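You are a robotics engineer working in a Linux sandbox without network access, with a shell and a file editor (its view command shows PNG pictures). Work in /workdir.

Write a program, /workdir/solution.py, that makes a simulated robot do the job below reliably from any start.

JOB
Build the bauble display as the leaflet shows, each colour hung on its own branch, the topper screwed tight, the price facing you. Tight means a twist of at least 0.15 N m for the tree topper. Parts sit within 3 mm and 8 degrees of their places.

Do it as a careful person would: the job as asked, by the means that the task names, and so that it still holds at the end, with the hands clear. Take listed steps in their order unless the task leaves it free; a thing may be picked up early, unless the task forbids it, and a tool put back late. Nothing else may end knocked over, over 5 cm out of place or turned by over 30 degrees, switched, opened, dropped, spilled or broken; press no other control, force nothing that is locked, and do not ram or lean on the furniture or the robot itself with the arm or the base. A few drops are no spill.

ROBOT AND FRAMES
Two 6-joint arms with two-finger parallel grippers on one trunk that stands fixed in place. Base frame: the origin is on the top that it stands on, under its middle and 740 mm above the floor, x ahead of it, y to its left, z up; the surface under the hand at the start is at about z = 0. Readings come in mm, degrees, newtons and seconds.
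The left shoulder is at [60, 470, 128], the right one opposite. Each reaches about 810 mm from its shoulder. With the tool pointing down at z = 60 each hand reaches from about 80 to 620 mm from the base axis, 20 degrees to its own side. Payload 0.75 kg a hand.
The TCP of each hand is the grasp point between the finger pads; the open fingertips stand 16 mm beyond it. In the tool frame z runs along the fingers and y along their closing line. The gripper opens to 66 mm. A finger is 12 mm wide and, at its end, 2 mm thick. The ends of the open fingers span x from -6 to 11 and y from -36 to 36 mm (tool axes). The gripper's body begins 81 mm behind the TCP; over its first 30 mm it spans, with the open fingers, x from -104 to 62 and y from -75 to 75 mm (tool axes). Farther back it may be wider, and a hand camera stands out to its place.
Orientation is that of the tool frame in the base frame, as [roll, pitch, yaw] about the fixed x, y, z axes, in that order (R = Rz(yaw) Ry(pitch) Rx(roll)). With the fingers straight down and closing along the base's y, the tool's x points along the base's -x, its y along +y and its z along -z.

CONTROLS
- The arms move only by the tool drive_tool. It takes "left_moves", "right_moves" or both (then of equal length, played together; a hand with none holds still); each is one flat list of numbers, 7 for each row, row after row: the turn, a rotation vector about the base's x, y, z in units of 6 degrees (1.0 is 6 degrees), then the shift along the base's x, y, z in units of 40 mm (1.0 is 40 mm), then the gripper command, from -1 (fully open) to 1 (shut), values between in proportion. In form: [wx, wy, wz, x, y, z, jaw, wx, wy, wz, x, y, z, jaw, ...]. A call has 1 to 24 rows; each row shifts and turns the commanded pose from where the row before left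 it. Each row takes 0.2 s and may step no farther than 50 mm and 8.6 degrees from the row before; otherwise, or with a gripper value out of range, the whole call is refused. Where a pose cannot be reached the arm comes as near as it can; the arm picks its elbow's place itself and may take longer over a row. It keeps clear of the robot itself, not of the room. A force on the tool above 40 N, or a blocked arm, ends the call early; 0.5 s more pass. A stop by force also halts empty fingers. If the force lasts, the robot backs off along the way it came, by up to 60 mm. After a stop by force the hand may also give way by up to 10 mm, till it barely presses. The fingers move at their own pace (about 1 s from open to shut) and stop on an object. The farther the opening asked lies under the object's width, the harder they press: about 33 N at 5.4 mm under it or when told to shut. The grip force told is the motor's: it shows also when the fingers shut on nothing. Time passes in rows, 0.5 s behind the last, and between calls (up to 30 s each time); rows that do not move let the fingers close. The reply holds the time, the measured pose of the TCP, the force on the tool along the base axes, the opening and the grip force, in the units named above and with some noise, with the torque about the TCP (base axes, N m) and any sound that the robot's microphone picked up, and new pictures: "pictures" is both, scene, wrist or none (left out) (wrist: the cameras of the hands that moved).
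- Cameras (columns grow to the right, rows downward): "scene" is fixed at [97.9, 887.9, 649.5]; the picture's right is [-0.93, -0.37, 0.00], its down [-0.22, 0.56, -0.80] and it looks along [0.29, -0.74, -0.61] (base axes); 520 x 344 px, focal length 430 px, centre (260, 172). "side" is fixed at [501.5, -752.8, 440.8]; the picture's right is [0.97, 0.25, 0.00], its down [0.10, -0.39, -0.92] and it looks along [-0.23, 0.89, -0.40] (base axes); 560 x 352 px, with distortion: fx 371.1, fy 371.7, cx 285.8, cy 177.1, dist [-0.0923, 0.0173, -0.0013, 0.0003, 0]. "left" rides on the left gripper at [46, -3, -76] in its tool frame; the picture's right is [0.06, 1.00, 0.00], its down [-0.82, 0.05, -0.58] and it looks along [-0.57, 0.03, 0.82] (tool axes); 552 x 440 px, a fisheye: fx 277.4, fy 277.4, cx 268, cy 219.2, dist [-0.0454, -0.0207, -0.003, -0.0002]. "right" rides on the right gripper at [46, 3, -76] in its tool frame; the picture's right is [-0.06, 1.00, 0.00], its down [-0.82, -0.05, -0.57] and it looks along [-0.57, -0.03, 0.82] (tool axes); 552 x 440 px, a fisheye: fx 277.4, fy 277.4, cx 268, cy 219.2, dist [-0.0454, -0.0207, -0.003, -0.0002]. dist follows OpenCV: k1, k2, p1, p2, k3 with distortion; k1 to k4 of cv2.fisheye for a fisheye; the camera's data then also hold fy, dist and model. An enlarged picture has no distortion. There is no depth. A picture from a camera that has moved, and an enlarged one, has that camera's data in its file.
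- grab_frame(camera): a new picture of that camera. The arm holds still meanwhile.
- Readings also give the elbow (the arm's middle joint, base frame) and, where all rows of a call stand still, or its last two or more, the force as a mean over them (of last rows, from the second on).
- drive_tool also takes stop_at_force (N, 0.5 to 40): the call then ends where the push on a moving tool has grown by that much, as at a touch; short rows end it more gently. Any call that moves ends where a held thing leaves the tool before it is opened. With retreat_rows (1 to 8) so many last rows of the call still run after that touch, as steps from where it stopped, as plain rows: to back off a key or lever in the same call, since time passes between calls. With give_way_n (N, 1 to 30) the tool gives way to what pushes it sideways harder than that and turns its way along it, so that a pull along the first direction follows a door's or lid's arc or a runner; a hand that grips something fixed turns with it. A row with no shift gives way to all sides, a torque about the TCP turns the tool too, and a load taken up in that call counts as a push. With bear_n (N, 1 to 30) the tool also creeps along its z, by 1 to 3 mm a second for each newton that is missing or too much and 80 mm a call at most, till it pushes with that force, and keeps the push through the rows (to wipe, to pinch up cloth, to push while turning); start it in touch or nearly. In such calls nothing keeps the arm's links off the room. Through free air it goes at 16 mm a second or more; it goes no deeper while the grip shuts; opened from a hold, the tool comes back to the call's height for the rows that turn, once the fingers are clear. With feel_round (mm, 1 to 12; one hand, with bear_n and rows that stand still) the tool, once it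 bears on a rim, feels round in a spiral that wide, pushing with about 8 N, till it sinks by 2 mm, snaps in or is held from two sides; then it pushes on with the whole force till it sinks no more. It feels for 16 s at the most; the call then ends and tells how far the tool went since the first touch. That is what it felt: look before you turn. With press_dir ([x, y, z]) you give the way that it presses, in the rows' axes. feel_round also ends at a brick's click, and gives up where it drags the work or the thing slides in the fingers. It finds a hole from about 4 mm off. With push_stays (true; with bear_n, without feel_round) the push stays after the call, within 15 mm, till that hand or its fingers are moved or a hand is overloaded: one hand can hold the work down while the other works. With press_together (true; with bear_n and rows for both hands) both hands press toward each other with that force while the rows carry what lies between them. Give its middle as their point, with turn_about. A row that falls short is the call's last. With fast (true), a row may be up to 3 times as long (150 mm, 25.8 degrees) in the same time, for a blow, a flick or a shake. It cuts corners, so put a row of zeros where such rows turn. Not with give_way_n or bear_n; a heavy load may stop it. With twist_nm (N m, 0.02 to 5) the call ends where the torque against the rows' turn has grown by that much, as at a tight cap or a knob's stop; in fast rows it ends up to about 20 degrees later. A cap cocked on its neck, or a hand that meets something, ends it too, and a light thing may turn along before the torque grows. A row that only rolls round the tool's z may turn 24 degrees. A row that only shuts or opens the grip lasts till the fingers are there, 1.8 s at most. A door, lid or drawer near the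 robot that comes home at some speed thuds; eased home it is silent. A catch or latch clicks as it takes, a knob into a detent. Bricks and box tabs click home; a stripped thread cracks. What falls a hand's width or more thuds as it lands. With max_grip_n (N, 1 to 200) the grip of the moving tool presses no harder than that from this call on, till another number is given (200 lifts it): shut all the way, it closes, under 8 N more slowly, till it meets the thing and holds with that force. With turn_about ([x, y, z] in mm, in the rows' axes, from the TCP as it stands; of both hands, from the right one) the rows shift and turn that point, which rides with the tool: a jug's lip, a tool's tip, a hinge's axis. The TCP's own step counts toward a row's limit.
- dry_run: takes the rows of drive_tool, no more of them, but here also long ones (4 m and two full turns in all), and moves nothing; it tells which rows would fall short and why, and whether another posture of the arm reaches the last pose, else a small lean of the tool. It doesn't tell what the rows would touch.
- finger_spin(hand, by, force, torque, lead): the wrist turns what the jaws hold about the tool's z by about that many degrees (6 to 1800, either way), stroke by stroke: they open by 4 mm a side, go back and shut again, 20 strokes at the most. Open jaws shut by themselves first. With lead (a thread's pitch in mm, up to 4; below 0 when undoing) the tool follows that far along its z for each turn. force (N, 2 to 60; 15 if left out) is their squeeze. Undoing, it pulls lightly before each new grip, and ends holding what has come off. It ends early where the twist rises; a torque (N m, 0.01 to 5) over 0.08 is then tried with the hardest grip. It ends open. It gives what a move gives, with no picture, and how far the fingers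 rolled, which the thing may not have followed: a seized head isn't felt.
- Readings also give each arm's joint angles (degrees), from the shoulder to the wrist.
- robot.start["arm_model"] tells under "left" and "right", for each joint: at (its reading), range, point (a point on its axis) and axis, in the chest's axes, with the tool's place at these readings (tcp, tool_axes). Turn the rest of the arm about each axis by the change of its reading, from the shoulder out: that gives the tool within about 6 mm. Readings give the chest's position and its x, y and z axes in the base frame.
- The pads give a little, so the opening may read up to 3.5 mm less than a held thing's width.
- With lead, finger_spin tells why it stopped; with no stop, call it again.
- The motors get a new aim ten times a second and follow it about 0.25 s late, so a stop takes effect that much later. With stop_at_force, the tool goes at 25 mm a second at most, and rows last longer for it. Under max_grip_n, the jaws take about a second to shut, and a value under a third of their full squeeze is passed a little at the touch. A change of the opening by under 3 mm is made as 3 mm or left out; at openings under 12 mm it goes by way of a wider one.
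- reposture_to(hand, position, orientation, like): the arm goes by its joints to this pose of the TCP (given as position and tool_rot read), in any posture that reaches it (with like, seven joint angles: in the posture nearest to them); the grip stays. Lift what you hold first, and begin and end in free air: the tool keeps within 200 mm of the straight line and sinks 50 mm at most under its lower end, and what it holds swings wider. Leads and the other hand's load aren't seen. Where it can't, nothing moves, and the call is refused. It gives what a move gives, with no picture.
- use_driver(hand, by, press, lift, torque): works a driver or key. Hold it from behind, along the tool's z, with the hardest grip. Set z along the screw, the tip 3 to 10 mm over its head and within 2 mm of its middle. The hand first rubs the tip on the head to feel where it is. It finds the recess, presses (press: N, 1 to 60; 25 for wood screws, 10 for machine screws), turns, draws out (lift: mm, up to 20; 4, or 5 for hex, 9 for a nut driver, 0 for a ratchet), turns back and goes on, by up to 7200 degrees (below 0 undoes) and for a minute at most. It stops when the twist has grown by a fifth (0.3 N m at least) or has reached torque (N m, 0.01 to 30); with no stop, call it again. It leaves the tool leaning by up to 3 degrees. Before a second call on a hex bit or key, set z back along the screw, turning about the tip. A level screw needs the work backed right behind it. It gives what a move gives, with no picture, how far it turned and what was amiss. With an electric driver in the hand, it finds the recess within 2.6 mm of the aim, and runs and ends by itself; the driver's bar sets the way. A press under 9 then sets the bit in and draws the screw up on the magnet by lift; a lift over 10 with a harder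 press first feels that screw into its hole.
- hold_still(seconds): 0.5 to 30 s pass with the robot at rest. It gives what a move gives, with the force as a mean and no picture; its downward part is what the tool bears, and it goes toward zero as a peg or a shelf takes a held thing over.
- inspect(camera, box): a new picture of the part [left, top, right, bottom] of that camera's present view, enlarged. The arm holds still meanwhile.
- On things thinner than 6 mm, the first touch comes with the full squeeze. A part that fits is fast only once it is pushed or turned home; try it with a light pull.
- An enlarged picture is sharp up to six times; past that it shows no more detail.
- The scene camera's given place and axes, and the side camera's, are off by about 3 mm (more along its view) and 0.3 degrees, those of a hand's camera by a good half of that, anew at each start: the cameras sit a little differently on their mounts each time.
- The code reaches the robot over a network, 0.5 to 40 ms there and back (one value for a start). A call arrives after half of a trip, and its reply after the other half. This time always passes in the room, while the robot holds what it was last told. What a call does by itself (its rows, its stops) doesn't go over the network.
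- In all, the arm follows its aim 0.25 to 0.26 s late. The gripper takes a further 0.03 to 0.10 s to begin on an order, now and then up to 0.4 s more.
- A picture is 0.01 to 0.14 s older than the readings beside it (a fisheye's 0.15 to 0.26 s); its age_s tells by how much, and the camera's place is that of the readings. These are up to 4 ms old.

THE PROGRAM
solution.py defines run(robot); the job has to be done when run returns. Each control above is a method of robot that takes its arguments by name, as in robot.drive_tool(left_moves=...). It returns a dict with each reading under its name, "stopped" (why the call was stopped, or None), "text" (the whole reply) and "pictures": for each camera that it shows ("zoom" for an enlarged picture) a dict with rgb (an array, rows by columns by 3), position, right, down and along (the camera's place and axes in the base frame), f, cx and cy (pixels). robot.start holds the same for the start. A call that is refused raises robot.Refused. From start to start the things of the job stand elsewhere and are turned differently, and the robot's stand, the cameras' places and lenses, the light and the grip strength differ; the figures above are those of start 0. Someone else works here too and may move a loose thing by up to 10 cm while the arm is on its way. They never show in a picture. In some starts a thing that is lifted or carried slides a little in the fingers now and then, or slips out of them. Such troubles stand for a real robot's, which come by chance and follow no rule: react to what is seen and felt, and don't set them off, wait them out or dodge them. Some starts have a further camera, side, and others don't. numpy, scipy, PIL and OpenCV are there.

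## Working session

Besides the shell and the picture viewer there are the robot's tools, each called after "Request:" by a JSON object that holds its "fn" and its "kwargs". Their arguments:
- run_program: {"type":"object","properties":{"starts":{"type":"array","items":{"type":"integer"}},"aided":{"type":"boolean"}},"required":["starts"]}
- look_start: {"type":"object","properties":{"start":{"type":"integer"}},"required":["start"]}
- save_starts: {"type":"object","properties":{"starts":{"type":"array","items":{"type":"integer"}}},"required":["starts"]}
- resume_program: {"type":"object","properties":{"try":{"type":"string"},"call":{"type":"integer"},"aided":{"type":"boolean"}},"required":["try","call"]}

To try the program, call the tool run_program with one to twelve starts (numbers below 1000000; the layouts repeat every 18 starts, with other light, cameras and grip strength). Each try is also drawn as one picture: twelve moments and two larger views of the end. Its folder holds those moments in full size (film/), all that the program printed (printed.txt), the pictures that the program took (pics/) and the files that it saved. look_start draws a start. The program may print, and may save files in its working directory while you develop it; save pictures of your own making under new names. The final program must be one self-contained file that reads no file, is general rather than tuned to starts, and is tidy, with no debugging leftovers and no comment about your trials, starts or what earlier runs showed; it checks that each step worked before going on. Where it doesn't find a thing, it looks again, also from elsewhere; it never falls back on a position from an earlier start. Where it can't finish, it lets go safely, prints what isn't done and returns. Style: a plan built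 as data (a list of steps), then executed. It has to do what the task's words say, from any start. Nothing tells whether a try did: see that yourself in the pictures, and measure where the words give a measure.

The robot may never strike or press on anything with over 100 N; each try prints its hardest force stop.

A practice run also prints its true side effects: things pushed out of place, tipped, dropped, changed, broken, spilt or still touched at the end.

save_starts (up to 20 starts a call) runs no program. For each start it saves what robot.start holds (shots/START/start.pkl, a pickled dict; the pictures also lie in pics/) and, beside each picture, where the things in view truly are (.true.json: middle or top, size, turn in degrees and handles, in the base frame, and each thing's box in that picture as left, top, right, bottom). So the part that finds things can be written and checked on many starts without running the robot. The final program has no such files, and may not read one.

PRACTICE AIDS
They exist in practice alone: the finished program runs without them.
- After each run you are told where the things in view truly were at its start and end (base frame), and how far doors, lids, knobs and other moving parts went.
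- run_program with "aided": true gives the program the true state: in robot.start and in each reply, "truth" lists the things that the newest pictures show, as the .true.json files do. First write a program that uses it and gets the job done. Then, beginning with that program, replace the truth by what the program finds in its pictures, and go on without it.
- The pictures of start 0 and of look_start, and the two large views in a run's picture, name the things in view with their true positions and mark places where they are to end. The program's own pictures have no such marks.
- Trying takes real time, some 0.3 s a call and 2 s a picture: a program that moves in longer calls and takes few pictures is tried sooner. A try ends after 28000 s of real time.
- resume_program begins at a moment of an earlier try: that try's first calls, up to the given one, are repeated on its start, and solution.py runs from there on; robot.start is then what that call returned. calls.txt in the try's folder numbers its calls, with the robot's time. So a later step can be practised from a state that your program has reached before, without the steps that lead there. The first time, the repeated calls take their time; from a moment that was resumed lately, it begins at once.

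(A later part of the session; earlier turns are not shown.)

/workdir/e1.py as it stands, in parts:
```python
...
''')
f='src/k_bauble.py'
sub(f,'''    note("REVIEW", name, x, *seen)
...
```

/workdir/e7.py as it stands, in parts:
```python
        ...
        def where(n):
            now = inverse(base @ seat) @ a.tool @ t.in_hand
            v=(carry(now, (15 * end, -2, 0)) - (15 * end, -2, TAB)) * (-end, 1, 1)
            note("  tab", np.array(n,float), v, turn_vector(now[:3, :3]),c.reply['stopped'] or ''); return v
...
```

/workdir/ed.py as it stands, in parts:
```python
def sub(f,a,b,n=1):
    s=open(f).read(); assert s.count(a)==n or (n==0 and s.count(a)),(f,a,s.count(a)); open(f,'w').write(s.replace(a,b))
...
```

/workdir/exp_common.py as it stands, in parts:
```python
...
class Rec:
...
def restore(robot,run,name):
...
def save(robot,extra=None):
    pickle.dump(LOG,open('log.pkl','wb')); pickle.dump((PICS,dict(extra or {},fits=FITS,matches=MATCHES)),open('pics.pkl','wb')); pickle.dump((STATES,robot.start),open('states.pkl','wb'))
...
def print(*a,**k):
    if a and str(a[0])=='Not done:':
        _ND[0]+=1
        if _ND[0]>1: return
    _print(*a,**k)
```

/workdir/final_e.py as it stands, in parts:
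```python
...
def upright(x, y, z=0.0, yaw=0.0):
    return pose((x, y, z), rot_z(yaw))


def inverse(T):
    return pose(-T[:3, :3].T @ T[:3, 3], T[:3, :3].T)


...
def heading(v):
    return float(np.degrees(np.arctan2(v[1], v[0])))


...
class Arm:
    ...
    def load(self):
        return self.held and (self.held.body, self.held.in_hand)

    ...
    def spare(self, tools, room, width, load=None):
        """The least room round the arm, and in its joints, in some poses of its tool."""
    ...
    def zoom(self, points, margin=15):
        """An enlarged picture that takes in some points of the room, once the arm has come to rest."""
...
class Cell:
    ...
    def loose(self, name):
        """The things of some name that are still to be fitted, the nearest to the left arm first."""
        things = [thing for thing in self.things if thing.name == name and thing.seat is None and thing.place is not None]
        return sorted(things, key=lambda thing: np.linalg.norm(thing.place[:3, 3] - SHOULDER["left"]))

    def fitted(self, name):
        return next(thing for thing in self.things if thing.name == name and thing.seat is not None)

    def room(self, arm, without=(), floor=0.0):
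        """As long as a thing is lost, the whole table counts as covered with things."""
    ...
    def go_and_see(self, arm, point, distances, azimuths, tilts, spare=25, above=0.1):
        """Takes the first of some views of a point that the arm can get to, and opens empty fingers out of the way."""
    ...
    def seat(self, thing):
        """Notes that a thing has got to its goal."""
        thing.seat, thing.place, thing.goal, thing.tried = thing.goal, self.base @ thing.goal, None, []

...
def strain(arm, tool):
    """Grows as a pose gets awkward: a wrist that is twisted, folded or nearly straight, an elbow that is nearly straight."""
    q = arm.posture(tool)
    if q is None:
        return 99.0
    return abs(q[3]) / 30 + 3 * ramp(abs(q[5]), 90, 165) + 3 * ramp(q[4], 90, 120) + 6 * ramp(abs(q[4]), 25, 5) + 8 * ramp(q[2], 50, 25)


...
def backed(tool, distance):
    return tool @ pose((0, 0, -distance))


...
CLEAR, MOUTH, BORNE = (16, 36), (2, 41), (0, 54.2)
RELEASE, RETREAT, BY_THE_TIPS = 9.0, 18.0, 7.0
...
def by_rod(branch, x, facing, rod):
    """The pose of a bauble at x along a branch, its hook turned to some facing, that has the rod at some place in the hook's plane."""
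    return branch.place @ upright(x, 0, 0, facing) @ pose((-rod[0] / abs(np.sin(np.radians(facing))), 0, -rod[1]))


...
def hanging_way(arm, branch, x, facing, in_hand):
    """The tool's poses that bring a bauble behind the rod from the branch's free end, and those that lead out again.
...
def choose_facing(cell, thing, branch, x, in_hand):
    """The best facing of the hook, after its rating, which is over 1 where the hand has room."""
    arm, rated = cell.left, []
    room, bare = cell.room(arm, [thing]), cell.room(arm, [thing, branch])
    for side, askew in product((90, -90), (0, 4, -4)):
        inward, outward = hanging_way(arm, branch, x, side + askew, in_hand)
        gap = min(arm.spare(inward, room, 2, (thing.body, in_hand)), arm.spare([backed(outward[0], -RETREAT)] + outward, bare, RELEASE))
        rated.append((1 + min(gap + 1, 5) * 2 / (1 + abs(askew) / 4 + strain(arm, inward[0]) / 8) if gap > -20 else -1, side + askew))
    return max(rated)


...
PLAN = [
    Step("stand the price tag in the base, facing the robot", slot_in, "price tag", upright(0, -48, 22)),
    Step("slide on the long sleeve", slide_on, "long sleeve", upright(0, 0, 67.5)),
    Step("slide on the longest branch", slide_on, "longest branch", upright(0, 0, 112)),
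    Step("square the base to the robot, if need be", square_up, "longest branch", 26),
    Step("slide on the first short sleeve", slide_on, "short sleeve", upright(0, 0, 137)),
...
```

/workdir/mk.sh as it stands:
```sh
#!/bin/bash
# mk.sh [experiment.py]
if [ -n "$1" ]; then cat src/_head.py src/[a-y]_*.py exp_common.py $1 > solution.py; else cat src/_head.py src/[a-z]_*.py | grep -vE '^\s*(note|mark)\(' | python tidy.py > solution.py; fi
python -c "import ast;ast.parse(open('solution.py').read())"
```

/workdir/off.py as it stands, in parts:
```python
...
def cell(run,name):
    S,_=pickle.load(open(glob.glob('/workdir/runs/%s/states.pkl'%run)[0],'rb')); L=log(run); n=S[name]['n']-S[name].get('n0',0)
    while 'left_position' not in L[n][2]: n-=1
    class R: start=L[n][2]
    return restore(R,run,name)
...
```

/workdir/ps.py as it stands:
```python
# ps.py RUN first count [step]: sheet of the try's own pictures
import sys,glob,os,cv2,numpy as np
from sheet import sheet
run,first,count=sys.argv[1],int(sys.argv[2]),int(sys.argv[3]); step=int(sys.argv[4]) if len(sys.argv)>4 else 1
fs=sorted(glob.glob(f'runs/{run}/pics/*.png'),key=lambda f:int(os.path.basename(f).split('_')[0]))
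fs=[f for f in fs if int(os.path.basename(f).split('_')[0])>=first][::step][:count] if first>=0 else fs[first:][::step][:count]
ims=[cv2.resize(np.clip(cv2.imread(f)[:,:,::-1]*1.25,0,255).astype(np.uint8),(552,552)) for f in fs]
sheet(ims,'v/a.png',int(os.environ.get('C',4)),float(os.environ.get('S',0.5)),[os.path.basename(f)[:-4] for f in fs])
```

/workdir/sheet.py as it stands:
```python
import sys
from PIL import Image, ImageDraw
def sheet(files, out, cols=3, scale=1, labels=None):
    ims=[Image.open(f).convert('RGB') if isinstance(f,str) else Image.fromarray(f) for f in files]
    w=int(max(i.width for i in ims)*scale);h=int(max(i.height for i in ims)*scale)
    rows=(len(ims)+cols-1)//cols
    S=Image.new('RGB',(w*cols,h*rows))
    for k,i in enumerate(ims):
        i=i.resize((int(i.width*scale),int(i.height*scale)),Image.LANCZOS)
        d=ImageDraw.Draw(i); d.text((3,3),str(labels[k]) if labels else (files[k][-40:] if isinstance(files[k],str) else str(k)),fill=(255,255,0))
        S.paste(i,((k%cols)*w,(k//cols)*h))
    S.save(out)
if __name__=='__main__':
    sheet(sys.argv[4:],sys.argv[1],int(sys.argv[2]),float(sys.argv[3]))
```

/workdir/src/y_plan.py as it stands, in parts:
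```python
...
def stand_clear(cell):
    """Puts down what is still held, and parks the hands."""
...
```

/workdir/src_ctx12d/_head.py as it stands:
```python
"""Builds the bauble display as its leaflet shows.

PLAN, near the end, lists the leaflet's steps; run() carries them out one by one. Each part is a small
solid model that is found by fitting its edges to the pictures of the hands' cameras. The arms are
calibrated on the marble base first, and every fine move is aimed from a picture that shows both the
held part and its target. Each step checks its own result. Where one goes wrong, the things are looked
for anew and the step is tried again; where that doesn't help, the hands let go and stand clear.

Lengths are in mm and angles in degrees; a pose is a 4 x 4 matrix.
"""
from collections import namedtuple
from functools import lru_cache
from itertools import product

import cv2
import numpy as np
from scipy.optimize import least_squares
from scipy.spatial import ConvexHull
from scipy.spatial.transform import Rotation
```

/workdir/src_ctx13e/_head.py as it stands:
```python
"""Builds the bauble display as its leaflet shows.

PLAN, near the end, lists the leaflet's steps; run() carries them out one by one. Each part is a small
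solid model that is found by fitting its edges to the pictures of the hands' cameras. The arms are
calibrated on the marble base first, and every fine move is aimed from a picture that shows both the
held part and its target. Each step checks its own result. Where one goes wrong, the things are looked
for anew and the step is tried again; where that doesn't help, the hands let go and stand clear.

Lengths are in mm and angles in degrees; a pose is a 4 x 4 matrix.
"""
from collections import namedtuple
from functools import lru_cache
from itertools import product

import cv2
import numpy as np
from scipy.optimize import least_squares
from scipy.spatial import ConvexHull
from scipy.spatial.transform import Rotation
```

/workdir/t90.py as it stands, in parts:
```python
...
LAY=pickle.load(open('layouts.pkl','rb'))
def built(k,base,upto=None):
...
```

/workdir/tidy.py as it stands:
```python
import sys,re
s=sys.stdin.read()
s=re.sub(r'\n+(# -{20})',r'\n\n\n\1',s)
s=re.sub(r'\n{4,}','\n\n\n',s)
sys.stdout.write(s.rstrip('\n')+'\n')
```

View /workdir/v/a.png

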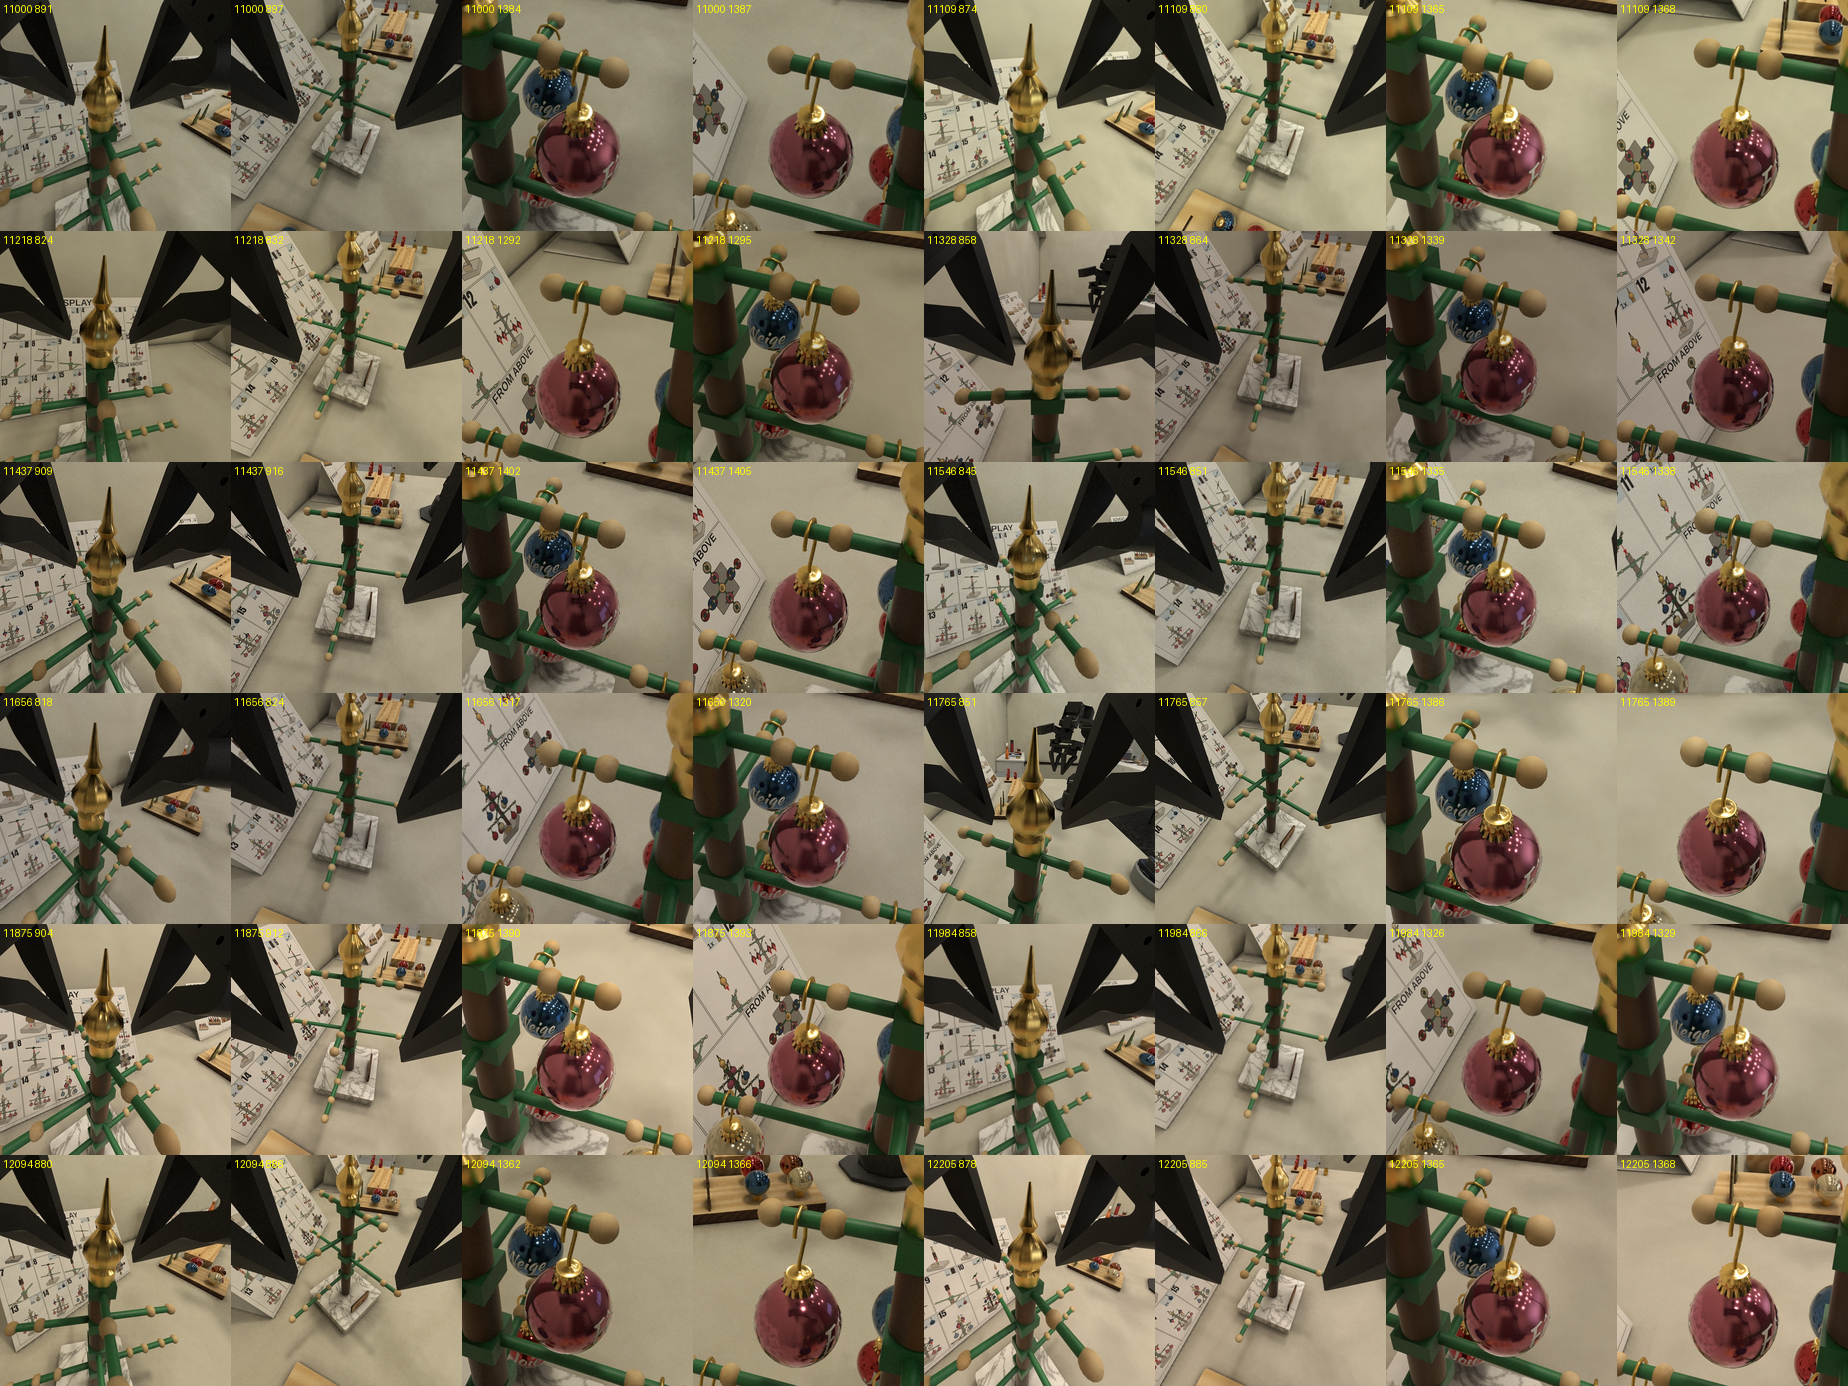

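```bash
cd /workdir; C=6 S=0.42 python ps.py 062_start11875 185 18; cp v/a.png v/slip.png; ls v | grep -i -E "leaf|lf" | head; ls runs | head -8; ls runs/001_*/pics | head -40 | tr '\n' ' '
cat > t104.py <<'E'
from t90 import *
def sides(c,t,br,X,in_hand):
    arm=c.left; room,bare=c.room(arm,[t]),c.room(arm,[t,br]); out=[]
    for side in (-90,90):
        r=[]
        for askew in (0,4,-4):
            i,o=hanging_way(arm,br,X,side+askew,in_hand)
            gap=min(arm.spare(i,room,2,(t.body,in_hand)),arm.spare([backed(o[0],-RETREAT)]+o,bare,RELEASE))
            r.append((1+min(gap+1,5)*2/(1+abs(askew)/4+strain(arm,i[0])/8) if gap>-20 else -1,gap,strain(arm,i[0])))
        out.append(max(r))
    return out
def f(k):
    b=LAY[k][0]; y0=heading(b[:,0]); res=[]
    c=built(k,upright(*b[:2,3],0,max(y0,-105))); out=[]
    for s in PLAN:
        if s.action is hang:
            t=c.loose(s.part)[0]; br=c.fitted(s.where[0]); X=s.where[1]; a,bb=sides(c,t,br,X,inverse(t.kind.grips[0].tool))
            out.append('%4.1f/%4.1f'%(max(a[0],-1),max(bb[0],-1)))
            t.goal=inverse(c.base)@by_rod(br,X,-90 if a>bb else 90,BORNE); c.seat(t)
    return '%2d %4d '%(k,y0)+' '.join(out)
if __name__=='__main__':
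    from multiprocessing import Pool
    for r in Pool(2).imap(f,range(18)): print(r,flush=True)
E
export OMP_NUM_THREADS=1 OPENBLAS_NUM_THREADS=1; SRC=final_e.py python t104.py
```

```text
002_start13
003_start13
004_start13
005_start0
006_start0
006_start13
006_start5
007_start13
 0  -82  3.5/-1.0  3.4/ 2.9  9.5/-1.0  9.3/ 7.2 -1.0/ 9.6 -1.0/ 9.9  7.9/-1.0  7.9/-1.0 -1.0/ 9.7 -1.0/10.0
 1  -95  3.5/-1.0  3.4/ 2.8  9.5/-1.0  9.4/ 6.9 -1.0/ 9.6 -1.0/ 9.6  7.9/-1.0  8.0/-1.0 -1.0/ 9.7 -1.0/ 9.8
 2 -107  3.5/-1.0  3.5/-1.0  9.5/-1.0  9.5/-1.0 -1.0/ 8.2  7.2/ 9.5  8.0/-1.0  8.4/-1.0 -1.0/ 7.4 -1.0/ 9.6
 3 -105  3.5/-1.0  3.5/-1.0  9.5/-1.0  9.6/-1.0 -1.0/ 8.2  7.2/ 9.5  8.0/-1.0  8.4/-1.0 -1.0/ 7.5 -1.0/ 9.6
 4  -90  3.5/-1.0  3.5/-1.0  9.6/-1.0  9.5/-1.0 -1.0/ 9.1 -1.0/ 9.6  7.9/-1.0  8.0/-1.0 -1.0/ 8.1 -1.0/ 9.8
 5  -85  3.5/-1.0  3.4/ 2.9  9.6/-1.0  9.4/ 7.1 -1.0/ 9.6 -1.0/ 9.8  7.9/-1.0  7.9/-1.0 -1.0/ 9.7 -1.0/ 9.9
 6  -81  3.5/-1.0  3.4/ 2.9  9.6/-1.0  9.3/ 7.1 -1.0/ 9.6 -1.0/ 9.8  7.9/-1.0  7.9/-1.0 -1.0/ 9.7 -1.0/ 9.9
 7  -83  2.9/-1.0  3.4/ 2.9  7.2/-1.0  9.3/ 7.3 -1.0/ 9.7 -1.0/10.0  6.2/-1.0  7.8/-1.0 -1.0/ 9.8 -1.0/10.1
 8  -78  3.0/-1.0  3.4/ 2.9  8.0/-1.0  9.3/ 7.3 -1.0/ 9.6 -1.0/ 9.9  7.2/-1.0  7.8/-1.0 -1.0/ 9.8 -1.0/10.0
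 9  -94  3.5/-1.0  3.4/ 2.8  9.5/-1.0  9.4/ 6.9 -1.0/ 9.6 -1.0/ 9.6  7.9/-1.0  8.0/-1.0 -1.0/ 9.7 -1.0/ 9.8
10  -84  3.5/-1.0  3.4/ 2.9  9.5/-1.0  9.4/ 7.2 -1.0/ 9.6 -1.0/ 9.8  7.9/-1.0  7.9/-1.0 -1.0/ 9.7 -1.0/ 9.9
11 -104  3.5/-1.0  3.6/-1.0  9.5/-1.0  9.9/-1.0 -1.0/ 9.6  7.0/ 9.5  7.9/-1.0  8.2/-1.0 -1.0/ 9.6 -1.0/ 9.6
12  -90  3.5/-1.0  3.4/-1.0  9.6/-1.0  9.4/-1.0 -1.0/ 9.6 -1.0/ 9.6  7.9/-1.0  8.0/-1.0 -1.0/ 9.5 -1.0/ 9.8
13  -72  2.8/-1.0  3.4/ 2.9  3.6/-1.0  9.2/ 7.5 -1.0/ 9.7 -1.0/10.2  5.3/-1.0  7.8/-1.0 -1.0/ 9.9 -1.0/10.2
14  -90  3.5/-1.0  3.4/ 2.9  9.6/-1.0  9.4/ 7.0 -1.0/ 9.6 -1.0/ 9.7  7.9/-1.0  7.9/-1.0 -1.0/ 9.7 -1.0/ 9.9
15  -90  2.9/-1.0  3.4/-1.0  7.3/-1.0  9.4/ 2.2 -1.0/ 9.7 -1.0/ 9.7  6.5/-1.0  7.9/-1.0 -1.0/ 9.4 -1.0/ 9.9
16 -128  3.5/-1.0  3.5/-1.0  9.5/-1.0  9.7/-1.0 -1.0/ 9.6  7.1/ 9.5  8.0/-1.0  8.3/-1.0 -1.0/ 8.9 -1.0/ 9.6
17  -93  3.5/-1.0  3.5/-1.0  9.6/-1.0  9.5/ 1.0 -1.0/ 9.6 -1.0/ 9.6  7.9/-1.0  8.0/-1.0 -1.0/ 9.7 -1.0/ 9.7ls: cannot access 'runs/001_*/pics': No such file or directory
```

View /workdir/v/slip.png

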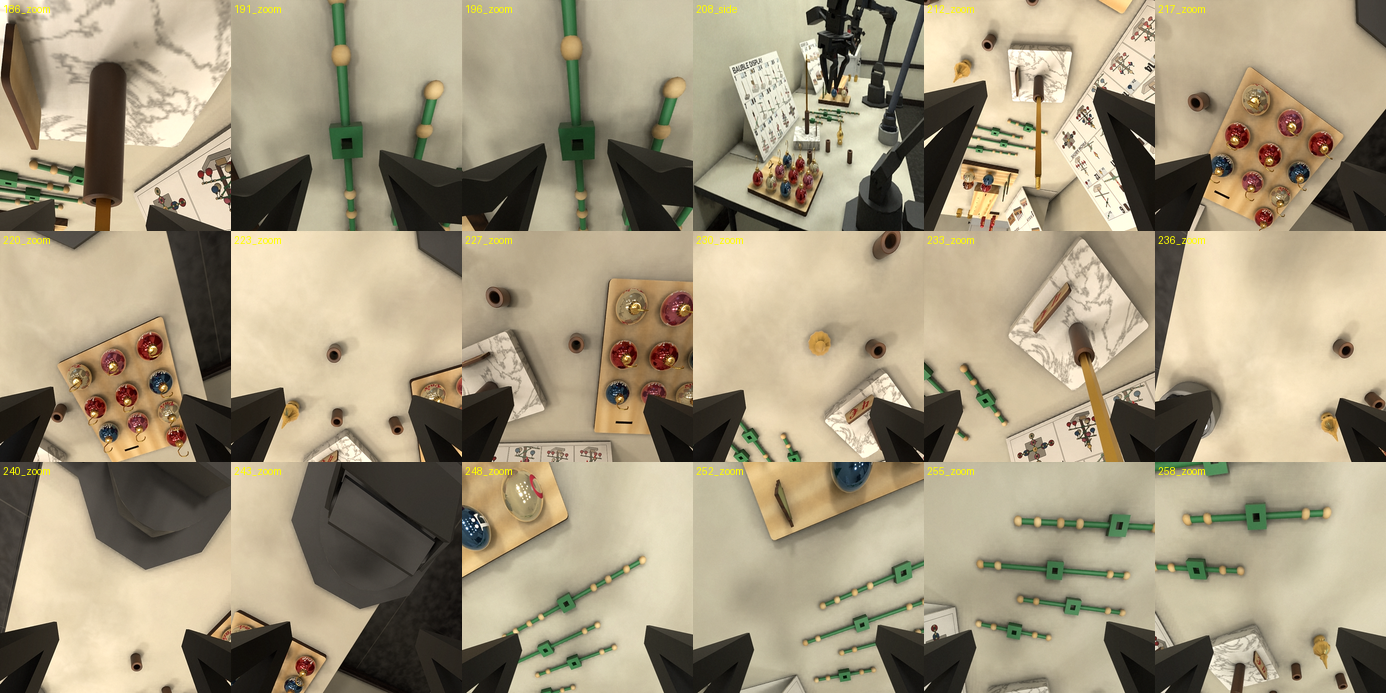

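```bash
cd /workdir; for r in runs/00[2-7]*; do echo $r $(ls $r/pics 2>/dev/null | grep -c png); done; ls v | head -60 | tr '\n' ' '; grep "== mark" runs/053_start6124/notes.txt | head -2; python - <<'E'
import pickle
S,_=pickle.load(open('runs/053_start6124/states.pkl','rb')); print(S['ready']['base'][:3,3],S['ready']['leaflet'][:3,3])
E
```

```text
runs/002_start13 0
runs/003_start13 0
runs/004_start13 0
runs/005_start0 0
runs/006_start0 0
runs/006_start13 0
runs/006_start5 0
runs/007_start13 0
a.png b.png left.png right.png slip.png 68 == mark ready
115 == mark s1
[421.79485702 131.91331234   0.        ] [0. 0. 0.]
```

```bash
cd /workdir; cat > leaf.py <<'E'
def run(robot):
    robot=Rec(robot)
    try:
        c=restore(robot,'053_start6124','ready'); arm=c.left
        for y in (300,-20):
            p=np.array([590.,(y+140)/2,60])
            if c.go_and_see(arm,p,(330,370,410),np.array([0,10,-10])+(-25 if y>0 else -10),(45,35,25),25,0.15):
                for dy in (90,30,-30,-90):
                    arm.zoom(p+np.array([(0,dy-45,-45),(0,dy+45,45)]),2)
        stand_clear(c)
    except Exception: print(traceback.format_exc()[-700:])
    finally: save(robot)
E
./mk.sh leaf.py
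```

```text
(no output)
```

Request:
{"fn": "resume_program", "kwargs": {"try": "053_start6124", "call": 68}}

```text
start 6124: the program ran to its end; ended at 107 s after 20 calls; force stops 0; side effects: none; picture: runs/063_start6124/film.png
truly, at the start (base frame, mm): marble base middle [418.0, 134.0, 141.0], turned -90.0 degrees; long sleeve middle [474.0, -37.0, 38.0], turned -120.0 degrees; longest branch middle [393.0, -240.0, 7.0], turned 2.0 degrees; hooked bauble middle [227.0, 456.0, 47.0], turned -88.0 degrees; hooked bauble middle [289.0, 398.0, 47.0], turned -88.0 degrees; hooked bauble middle [290.0, 338.0, 47.0], turned -88.0 degrees; hooked bauble middle [407.0, 461.0, 47.0], turned -88.0 degrees; short sleeve middle [152.0, 158.0, 18.0], turned -86.0 degrees; long branch middle [354.0, -176.0, 7.0], turned 6.0 degrees; hooked bauble middle [230.0, 336.0, 47.0], turned -88.0 degrees; hooked bauble middle [347.0, 460.0, 47.0], turned -88.0 degrees; short sleeve middle [289.0, 200.0, 18.0], turned -78.0 degrees; short branch middle [378.0, -109.0, 7.0], turned -5.0 degrees; hooked bauble middle [287.0, 458.0, 47.0], turned -88.0 degrees; hooked bauble middle [350.0, 340.0, 47.0], turned -88.0 degrees; short sleeve middle [405.0, 260.0, 18.0], turned -63.0 degrees
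truly, at the end (base frame, mm): marble base middle [418.0, 134.0, 141.0], turned -90.0 degrees; long sleeve middle [474.0, -37.0, 38.0], turned -120.0 degrees; longest branch middle [393.0, -240.0, 7.0], turned 2.0 degrees; hooked bauble middle [227.0, 456.0, 47.0], turned -88.0 degrees; hooked bauble middle [289.0, 398.0, 47.0], turned -88.0 degrees; hooked bauble middle [290.0, 338.0, 47.0], turned -88.0 degrees; hooked bauble middle [407.0, 461.0, 47.0], turned -88.0 degrees; short sleeve middle [152.0, 158.0, 18.0], turned -86.0 degrees; long branch middle [354.0, -176.0, 7.0], turned 6.0 degrees; hooked bauble middle [230.0, 336.0, 47.0], turned -88.0 degrees; hooked bauble middle [347.0, 460.0, 47.0], turned -88.0 degrees; short sleeve middle [289.0, 200.0, 18.0], turned -78.0 degrees; short branch middle [378.0, -109.0, 7.0], turned -5.0 degrees; hooked bauble middle [287.0, 458.0, 47.0], turned -88.0 degrees; hooked bauble middle [350.0, 340.0, 47.0], turned -88.0 degrees; short sleeve middle [405.0, 260.0, 18.0], turned -63.0 degrees
```

```bash
cd /workdir; cp final_e.py solution.py; r=$(ls runs | tail -1); echo $r; C=4 S=0.8 python ps.py $r -8 8
```

```text
063_start6124
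```

View /workdir/v/a.png

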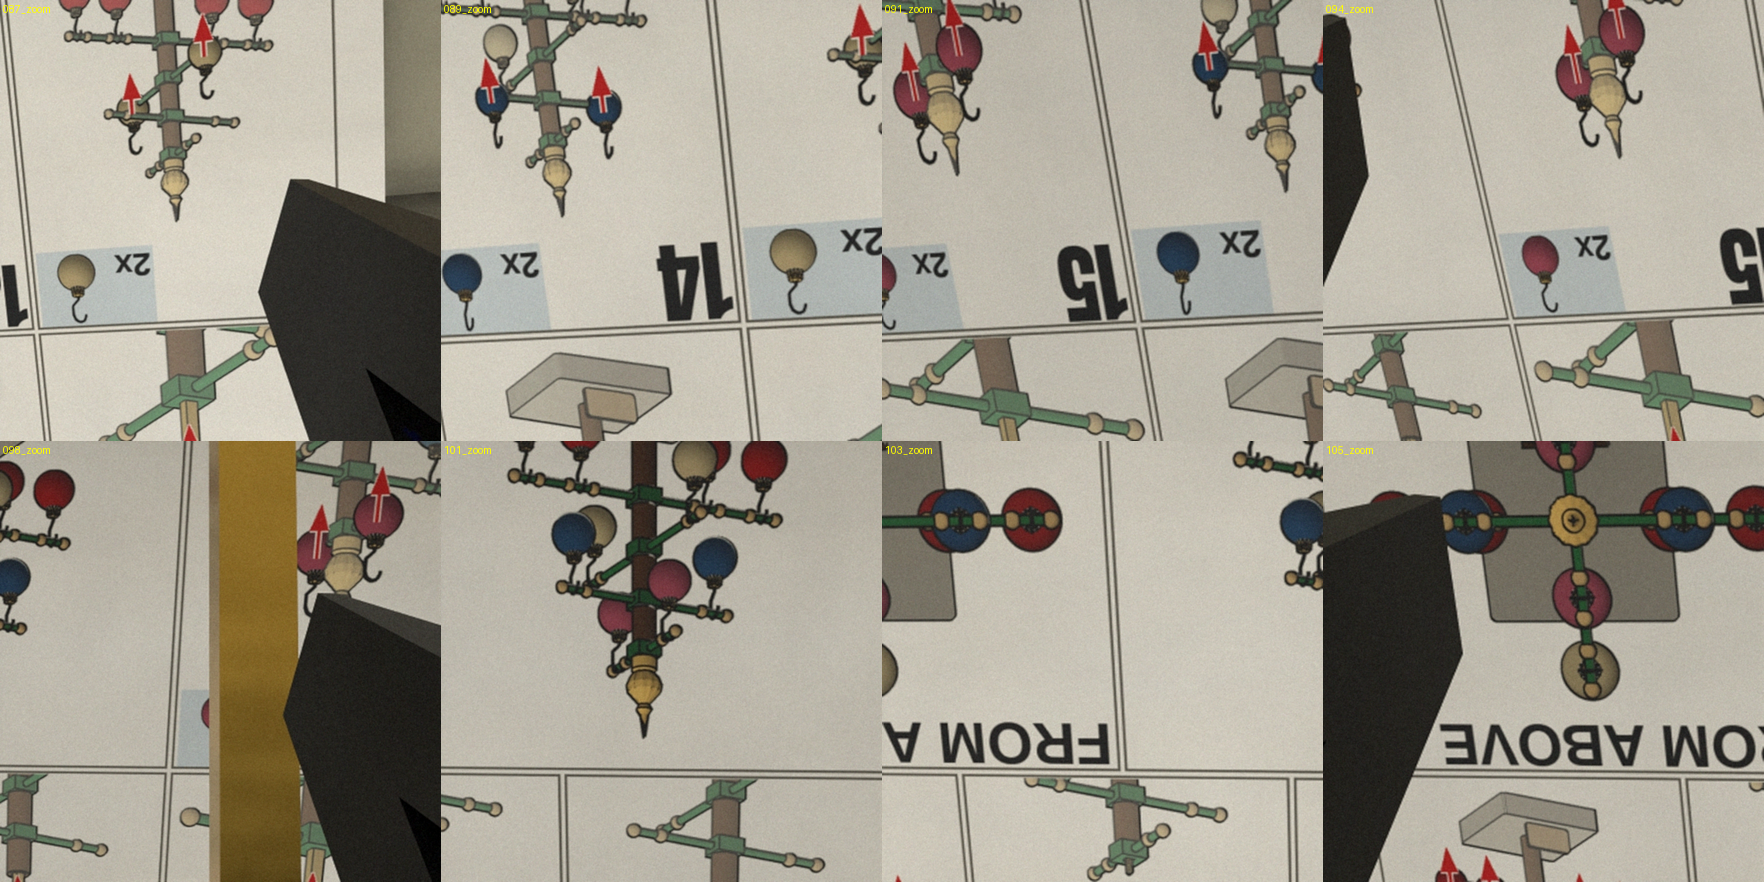

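```bash
cd /workdir; for f in runs/0[45]*/notes.txt; do grep -E " dry (re|go|bl|pi) " $f | awk -v f=${f:5:13} 'BEGIN{s=f} {s=s" "$4"/"$5} END{if(NR>=10) print s}'; done | cut -c1-100
```

```text
040_start1801 4/-86 4/-90 10/-90 9/-90 10/-90 10/-90 10/90 9/90 10/-90 10/-90
040_start1912 5/90 0/86 10/90 10/90 10/-90 7/-90 10/90 9/90 9/90 10/90
040_start2133 5/90 4/94 10/90 10/90 10/90 10/90 10/90 10/90 10/-90 10/-90 10/90 10/90
040_start2248 6/90 5/90 11/90 9/90 8/90 9/90 10/90 10/90 10/-90 9/-90
040_start2357 4/90 7/90 10/90 7/90 9/90 10/90 10/-90 10/-90 10/90 10/90
040_start2454 5/90 4/90 9/90 10/90 10/90 10/90 10/90 9/90 10/-90 10/-90
040_start2564 4/90 6/90 9/90 9/90 10/-90 10/-90 8/90 10/90 10/-90 10/-90
040_start2676 5/90 5/90 10/90 10/90 10/-90 10/-90 9/90 10/90 10/-90 9/-90
040_start2786 6/90 7/90 10/90 10/90 10/-90 10/-90 10/-90 9/-90 10/-90 10/-90
040_start2895 5/90 3/94 9/90 9/90 10/-90 10/-90 7/-90 10/-90 10/-90 9/-90
042_start2133 4/86 3/90 9/90 10/90 10/90 9/90 7/-90 8/-90 10/90 10/90
049_start3204 3/86 5/90 9/90 10/90 10/90 10/90 7/-90 10/-90 10/90 10/90
049_start3314 3/86 3/94 10/90 10/90 10/-90 10/-90 6/90 6/94 10/-90 9/-90
049_start3423 4/86 6/90 6/-90 10/90 10/-90 10/-90 7/-90 10/-90 10/90 10/90
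049_start3643 4/86 5/90 9/90 9/90 10/-90 9/-90 6/-86 8/-90 10/-90 10/-90
049_start3754 4/-86 4/-94 10/-90 10/-90 10/90 10/90 8/90 8/90 10/90 10/90
049_start3863 4/86 4/94 11/90 10/90 7/90 9/90 8/-90 9/-90 9/-90 8/-90
049_start3973 4/86 4/90 9/90 9/90 10/-90 10/-90 5/-90 8/-90 10/-90 9/-90
049_start4069 3/86 4/90 10/90 10/90 9/-90 10/-90 7/90 10/90 10/-90 9/-90
049_start4180 3/86 5/90 10/90 10/90 10/-90 9/-90 7/90 10/90 9/90 10/90
049_start4293 3/90 6/90 10/90 8/90 9/90 10/90 10/-90 9/-90 10/90 10/90
049_start4408 4/-90 3/-94 9/-90 10/-90 8/90 9/90 8/90 6/90 10/-90 9/-90
053_start4616 4/86 0/86 3/94 8/90 9/90 9/90 10/90 9/90 9/90 10/-90 10/-90
053_start4728 3/-86 3/-94 10/-90 9/-90 10/-90 10/-90 8/90 7/90 10/-90 10/-90
053_start5258 4/86 5/90 10/90 8/90 9/-90 10/-90 7/90 7/90 10/-90 9/-90
053_start5807 4/86 3/90 10/90 10/90 9/-90 10/-90 8/-90 10/-90 10/-90 9/-90
053_start5917 3/86 5/90 9/90 10/90 10/-90 10/-90 7/-90 9/-90 10/-90 10/-90
053_start6013 4/-86 3/-94 10/-90 9/-90 10/-90 10/-90 10/90 9/90 10/-90 10/-90
053_start6124 4/86 4/90 10/90 10/90 10/-90 7/-90 6/86 10/90 9/90 10/90
053_start6237 4/86 6/90 9/90 10/90 10/90 10/90 7/-90 8/-90 10/90 10/90
053_start6352 4/-86 4/-94 9/-90 11/-90 6/90 9/90 9/90 9/90 9/-90 6/-90
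053_start6450 4/86 4/94 9/90 10/90 10/90 10/90 6/90 10/90 10/-90 10/-90
053_start6566 4/-86 4/-94 10/-90 9/-90 10/-90 10/-90 8/-90 10/-90 10/90 10/90
053_start6675 3/86 3/94 9/90 9/90 10/-90 10/-90 8/-90 10/-90 10/-90 10/-90
055_start8206 3/-86 3/-94 10/-90 10/-90 4/-86 9/-90 7/90 8/90 9/90 7/90
055_start8311 4/90 2/94 9/90 5/90 10/-90 10/-90 5/-86 9/-90 10/-90 10/-90
055_start8408 4/86 3/90 10/90 10/90 9/-90 8/-90 7/90 6/90 10/-90 7/-90
055_start8530 4/-86 4/-90 10/-90 10/-90 5/-90 9/-90 10/90 6/94 8/90 6/90
```

```bash
cd /workdir; python - <<'E'
from ed import sub
f='src/k_bauble.py'
sub(f,'''    """The best facing of the hook, after its rating, which is over 1 where the hand has room."""''',
'''    """The best facing of the hook, after its rating, which is over 1 where the hand has room.

    The leaflet has the hooks open to the front or to the left, so that way comes first.
    """''')
sub(f,'''        rated.append((1 + min(gap + 1, 5) * 2 / (1 + abs(askew) / 4 + strain(arm, inward[0]) / 8) if gap > -20 else -1, side + askew))
    return max(rated)
''','''        rating = 1 + min(gap + 1, 5) * 2 / (1 + abs(askew) / 4 + strain(arm, inward[0]) / 8) if gap > -20 else -1
        as_shown = (inverse(cell.base) @ by_rod(branch, x, side, BORNE))[:2, 0].sum() < 0
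        rated.append((as_shown and rating > 1, rating, side + askew))
    return max(rated)[1:]
''')
E
./mk.sh; python lint.py; diff final_e.py solution.py; cp solution.py final_f.py; rm -rf src_ctx13f; cp -r src src_ctx13f
cat > t105.py <<'E'
from t90 import *
def f(k):
    b=LAY[k][0]; y0=heading(b[:,0]); res=[]
    for d in (0,-20):
        c=built(k,upright(*b[:2,3],0,max(y0,-105)+d)); out=[]
        for s in PLAN:
            if s.action is hang:
                t=c.loose(s.part)[0]; br=c.fitted(s.where[0]); X=s.where[1]; r,fa=choose_facing(c,t,br,X,inverse(t.kind.grips[0].tool))
                t.goal=inverse(c.base)@by_rod(br,X,fa,BORNE); out.append('%d%s'%(r,'FRBL'[int(round(heading(t.goal[:,0])/90+1))%4])); c.seat(t)
        res.append(' '.join(out))
    return '%2d %4d '%(k,y0)+' | '.join(res)
if __name__=='__main__':
    from multiprocessing import Pool
    for r in Pool(2).imap(f,range(18)): print(r,flush=True)
E
export OMP_NUM_THREADS=1 OPENBLAS_NUM_THREADS=1; SRC=final_f.py python t105.py; python -c "print([(n,n%18) for n in (13002,13114,13212,13325,13419,13530,13641,13751,13855,13958,14074,14168)])"
```

```text
unused def run
unused in hides {'margin', 'eye'}
unused in cloud {'spacing'}
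attrs never read set()
undefined set()
lines 2370 longest 140 over 140: 0
2120c2120,2123
<     """The best facing of the hook, after its rating, which is over 1 where the hand has room."""
---
>     """The best facing of the hook, after its rating, which is over 1 where the hand has room.
> 
>     The leaflet has the hooks open to the front or to the left, so that way comes first.
>     """
2126,2127c2129,2132
<         rated.append((1 + min(gap + 1, 5) * 2 / (1 + abs(askew) / 4 + strain(arm, inward[0]) / 8) if gap > -20 else -1, side + askew))
<     return max(rated)
---
>         rating = 1 + min(gap + 1, 5) * 2 / (1 + abs(askew) / 4 + strain(arm, inward[0]) / 8) if gap > -20 else -1
>         as_shown = (inverse(cell.base) @ by_rod(branch, x, side, BORNE))[:2, 0].sum() < 0
>         rated.append((as_shown and rating > 1, rating, side + askew))
>     return max(rated)[1:]
 0  -82 3F 3F 9F 9F 9L 9L 7F 7F 9L 9L | 3F 3F 9F 9F 9L 9L 7F 8F 9L 9L
 1  -95 3F 3F 9F 9F 9L 9L 7F 7F 9L 9L | 3F 3F 9F 9F 7L 9L 8F 8F 6L 9L
 2 -107 3F 3F 9F 9F 8L 9L 7F 8F 7L 9L | 3F 3F 9F 10F 1L 8L 8F 8F 5L 8L
 3 -105 3F 3F 9F 9F 8L 9L 7F 8F 7L 9L | 3F 3F 9F 10F 1L 8L 8F 8F 5L 8L
 4  -90 3F 3F 9F 9F 9L 9L 7F 7F 8L 9L | 3F 3F 9F 9F 0L 9L 8F 8F 4L 9L
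 5  -85 3F 3F 9F 9F 9L 9L 7F 7F 9L 9L | 3F 3F 9F 9F 8L 9L 7F 8F 7L 9L
 6  -81 3F 3F 9F 9F 9L 9L 7F 7F 9L 9L | 3F 3F 9F 9F 8L 9L 7F 8F 7L 9L
 7  -83 2F 3F 7F 9F 9L 9L 6F 7F 9L 10L | 3F 3F 9F 9F 8L 9L 7F 8F 8L 9L
 8  -78 3F 3F 7F 9F 9L 9L 7F 7F 9L 10L | 3F 3F 9F 9F 9L 9L 7F 8F 8L 9L
 9  -94 3F 3F 9F 9F 9L 9L 7F 7F 9L 9L | 3F 3F 9F 9F 8L 9L 8F 8F 7L 9L
10  -84 3F 3F 9F 9F 9L 9L 7F 7F 9L 9L | 3F 3F 9F 9F 9L 9L 7F 8F 9L 9L
11 -104 3F 3F 9F 9F 9L 9L 7F 8F 9L 9L | 3F 3F 9F 9F 6L 9L 8F 8F 6L 9L
12  -90 3F 3F 9F 9F 9L 9L 7F 7F 9L 9L | 3F 3F 9F 9F 3L 9L 8F 8F 6L 9L
13  -72 2F 3F 3F 9F 9L 10L 5F 7F 9L 10L | 3F 3F 9F 9F 9L 9L 7F 8F 9L 9L
14  -90 3F 3F 9F 9F 9L 9L 7F 7F 9L 9L | 3F 3F 9F 9F 7L 9L 7F 8F 7L 9L
15  -90 2F 3F 7F 9F 9L 9L 6F 7F 9L 9L | 3F 3F 9F 9F 3L 9L 8F 8F 6L 9L
16 -128 3F 3F 9F 9F 9L 9L 7F 8F 8L 9L | 3F 3F 9F 9F 3L 8L 8F 8F 6L 8L
17  -93 3F 3F 9F 9F 9L 9L 7F 8F 9L 9L | 3F 3F 9F 9F 5L 9L 8F 8F 7L 9L
[(13002, 6), (13114, 10), (13212, 0), (13325, 5), (13419, 9), (13530, 12), (13641, 15), (13751, 17), (13855, 13), (13958, 8), (14074, 16), (14168, 2)]
```

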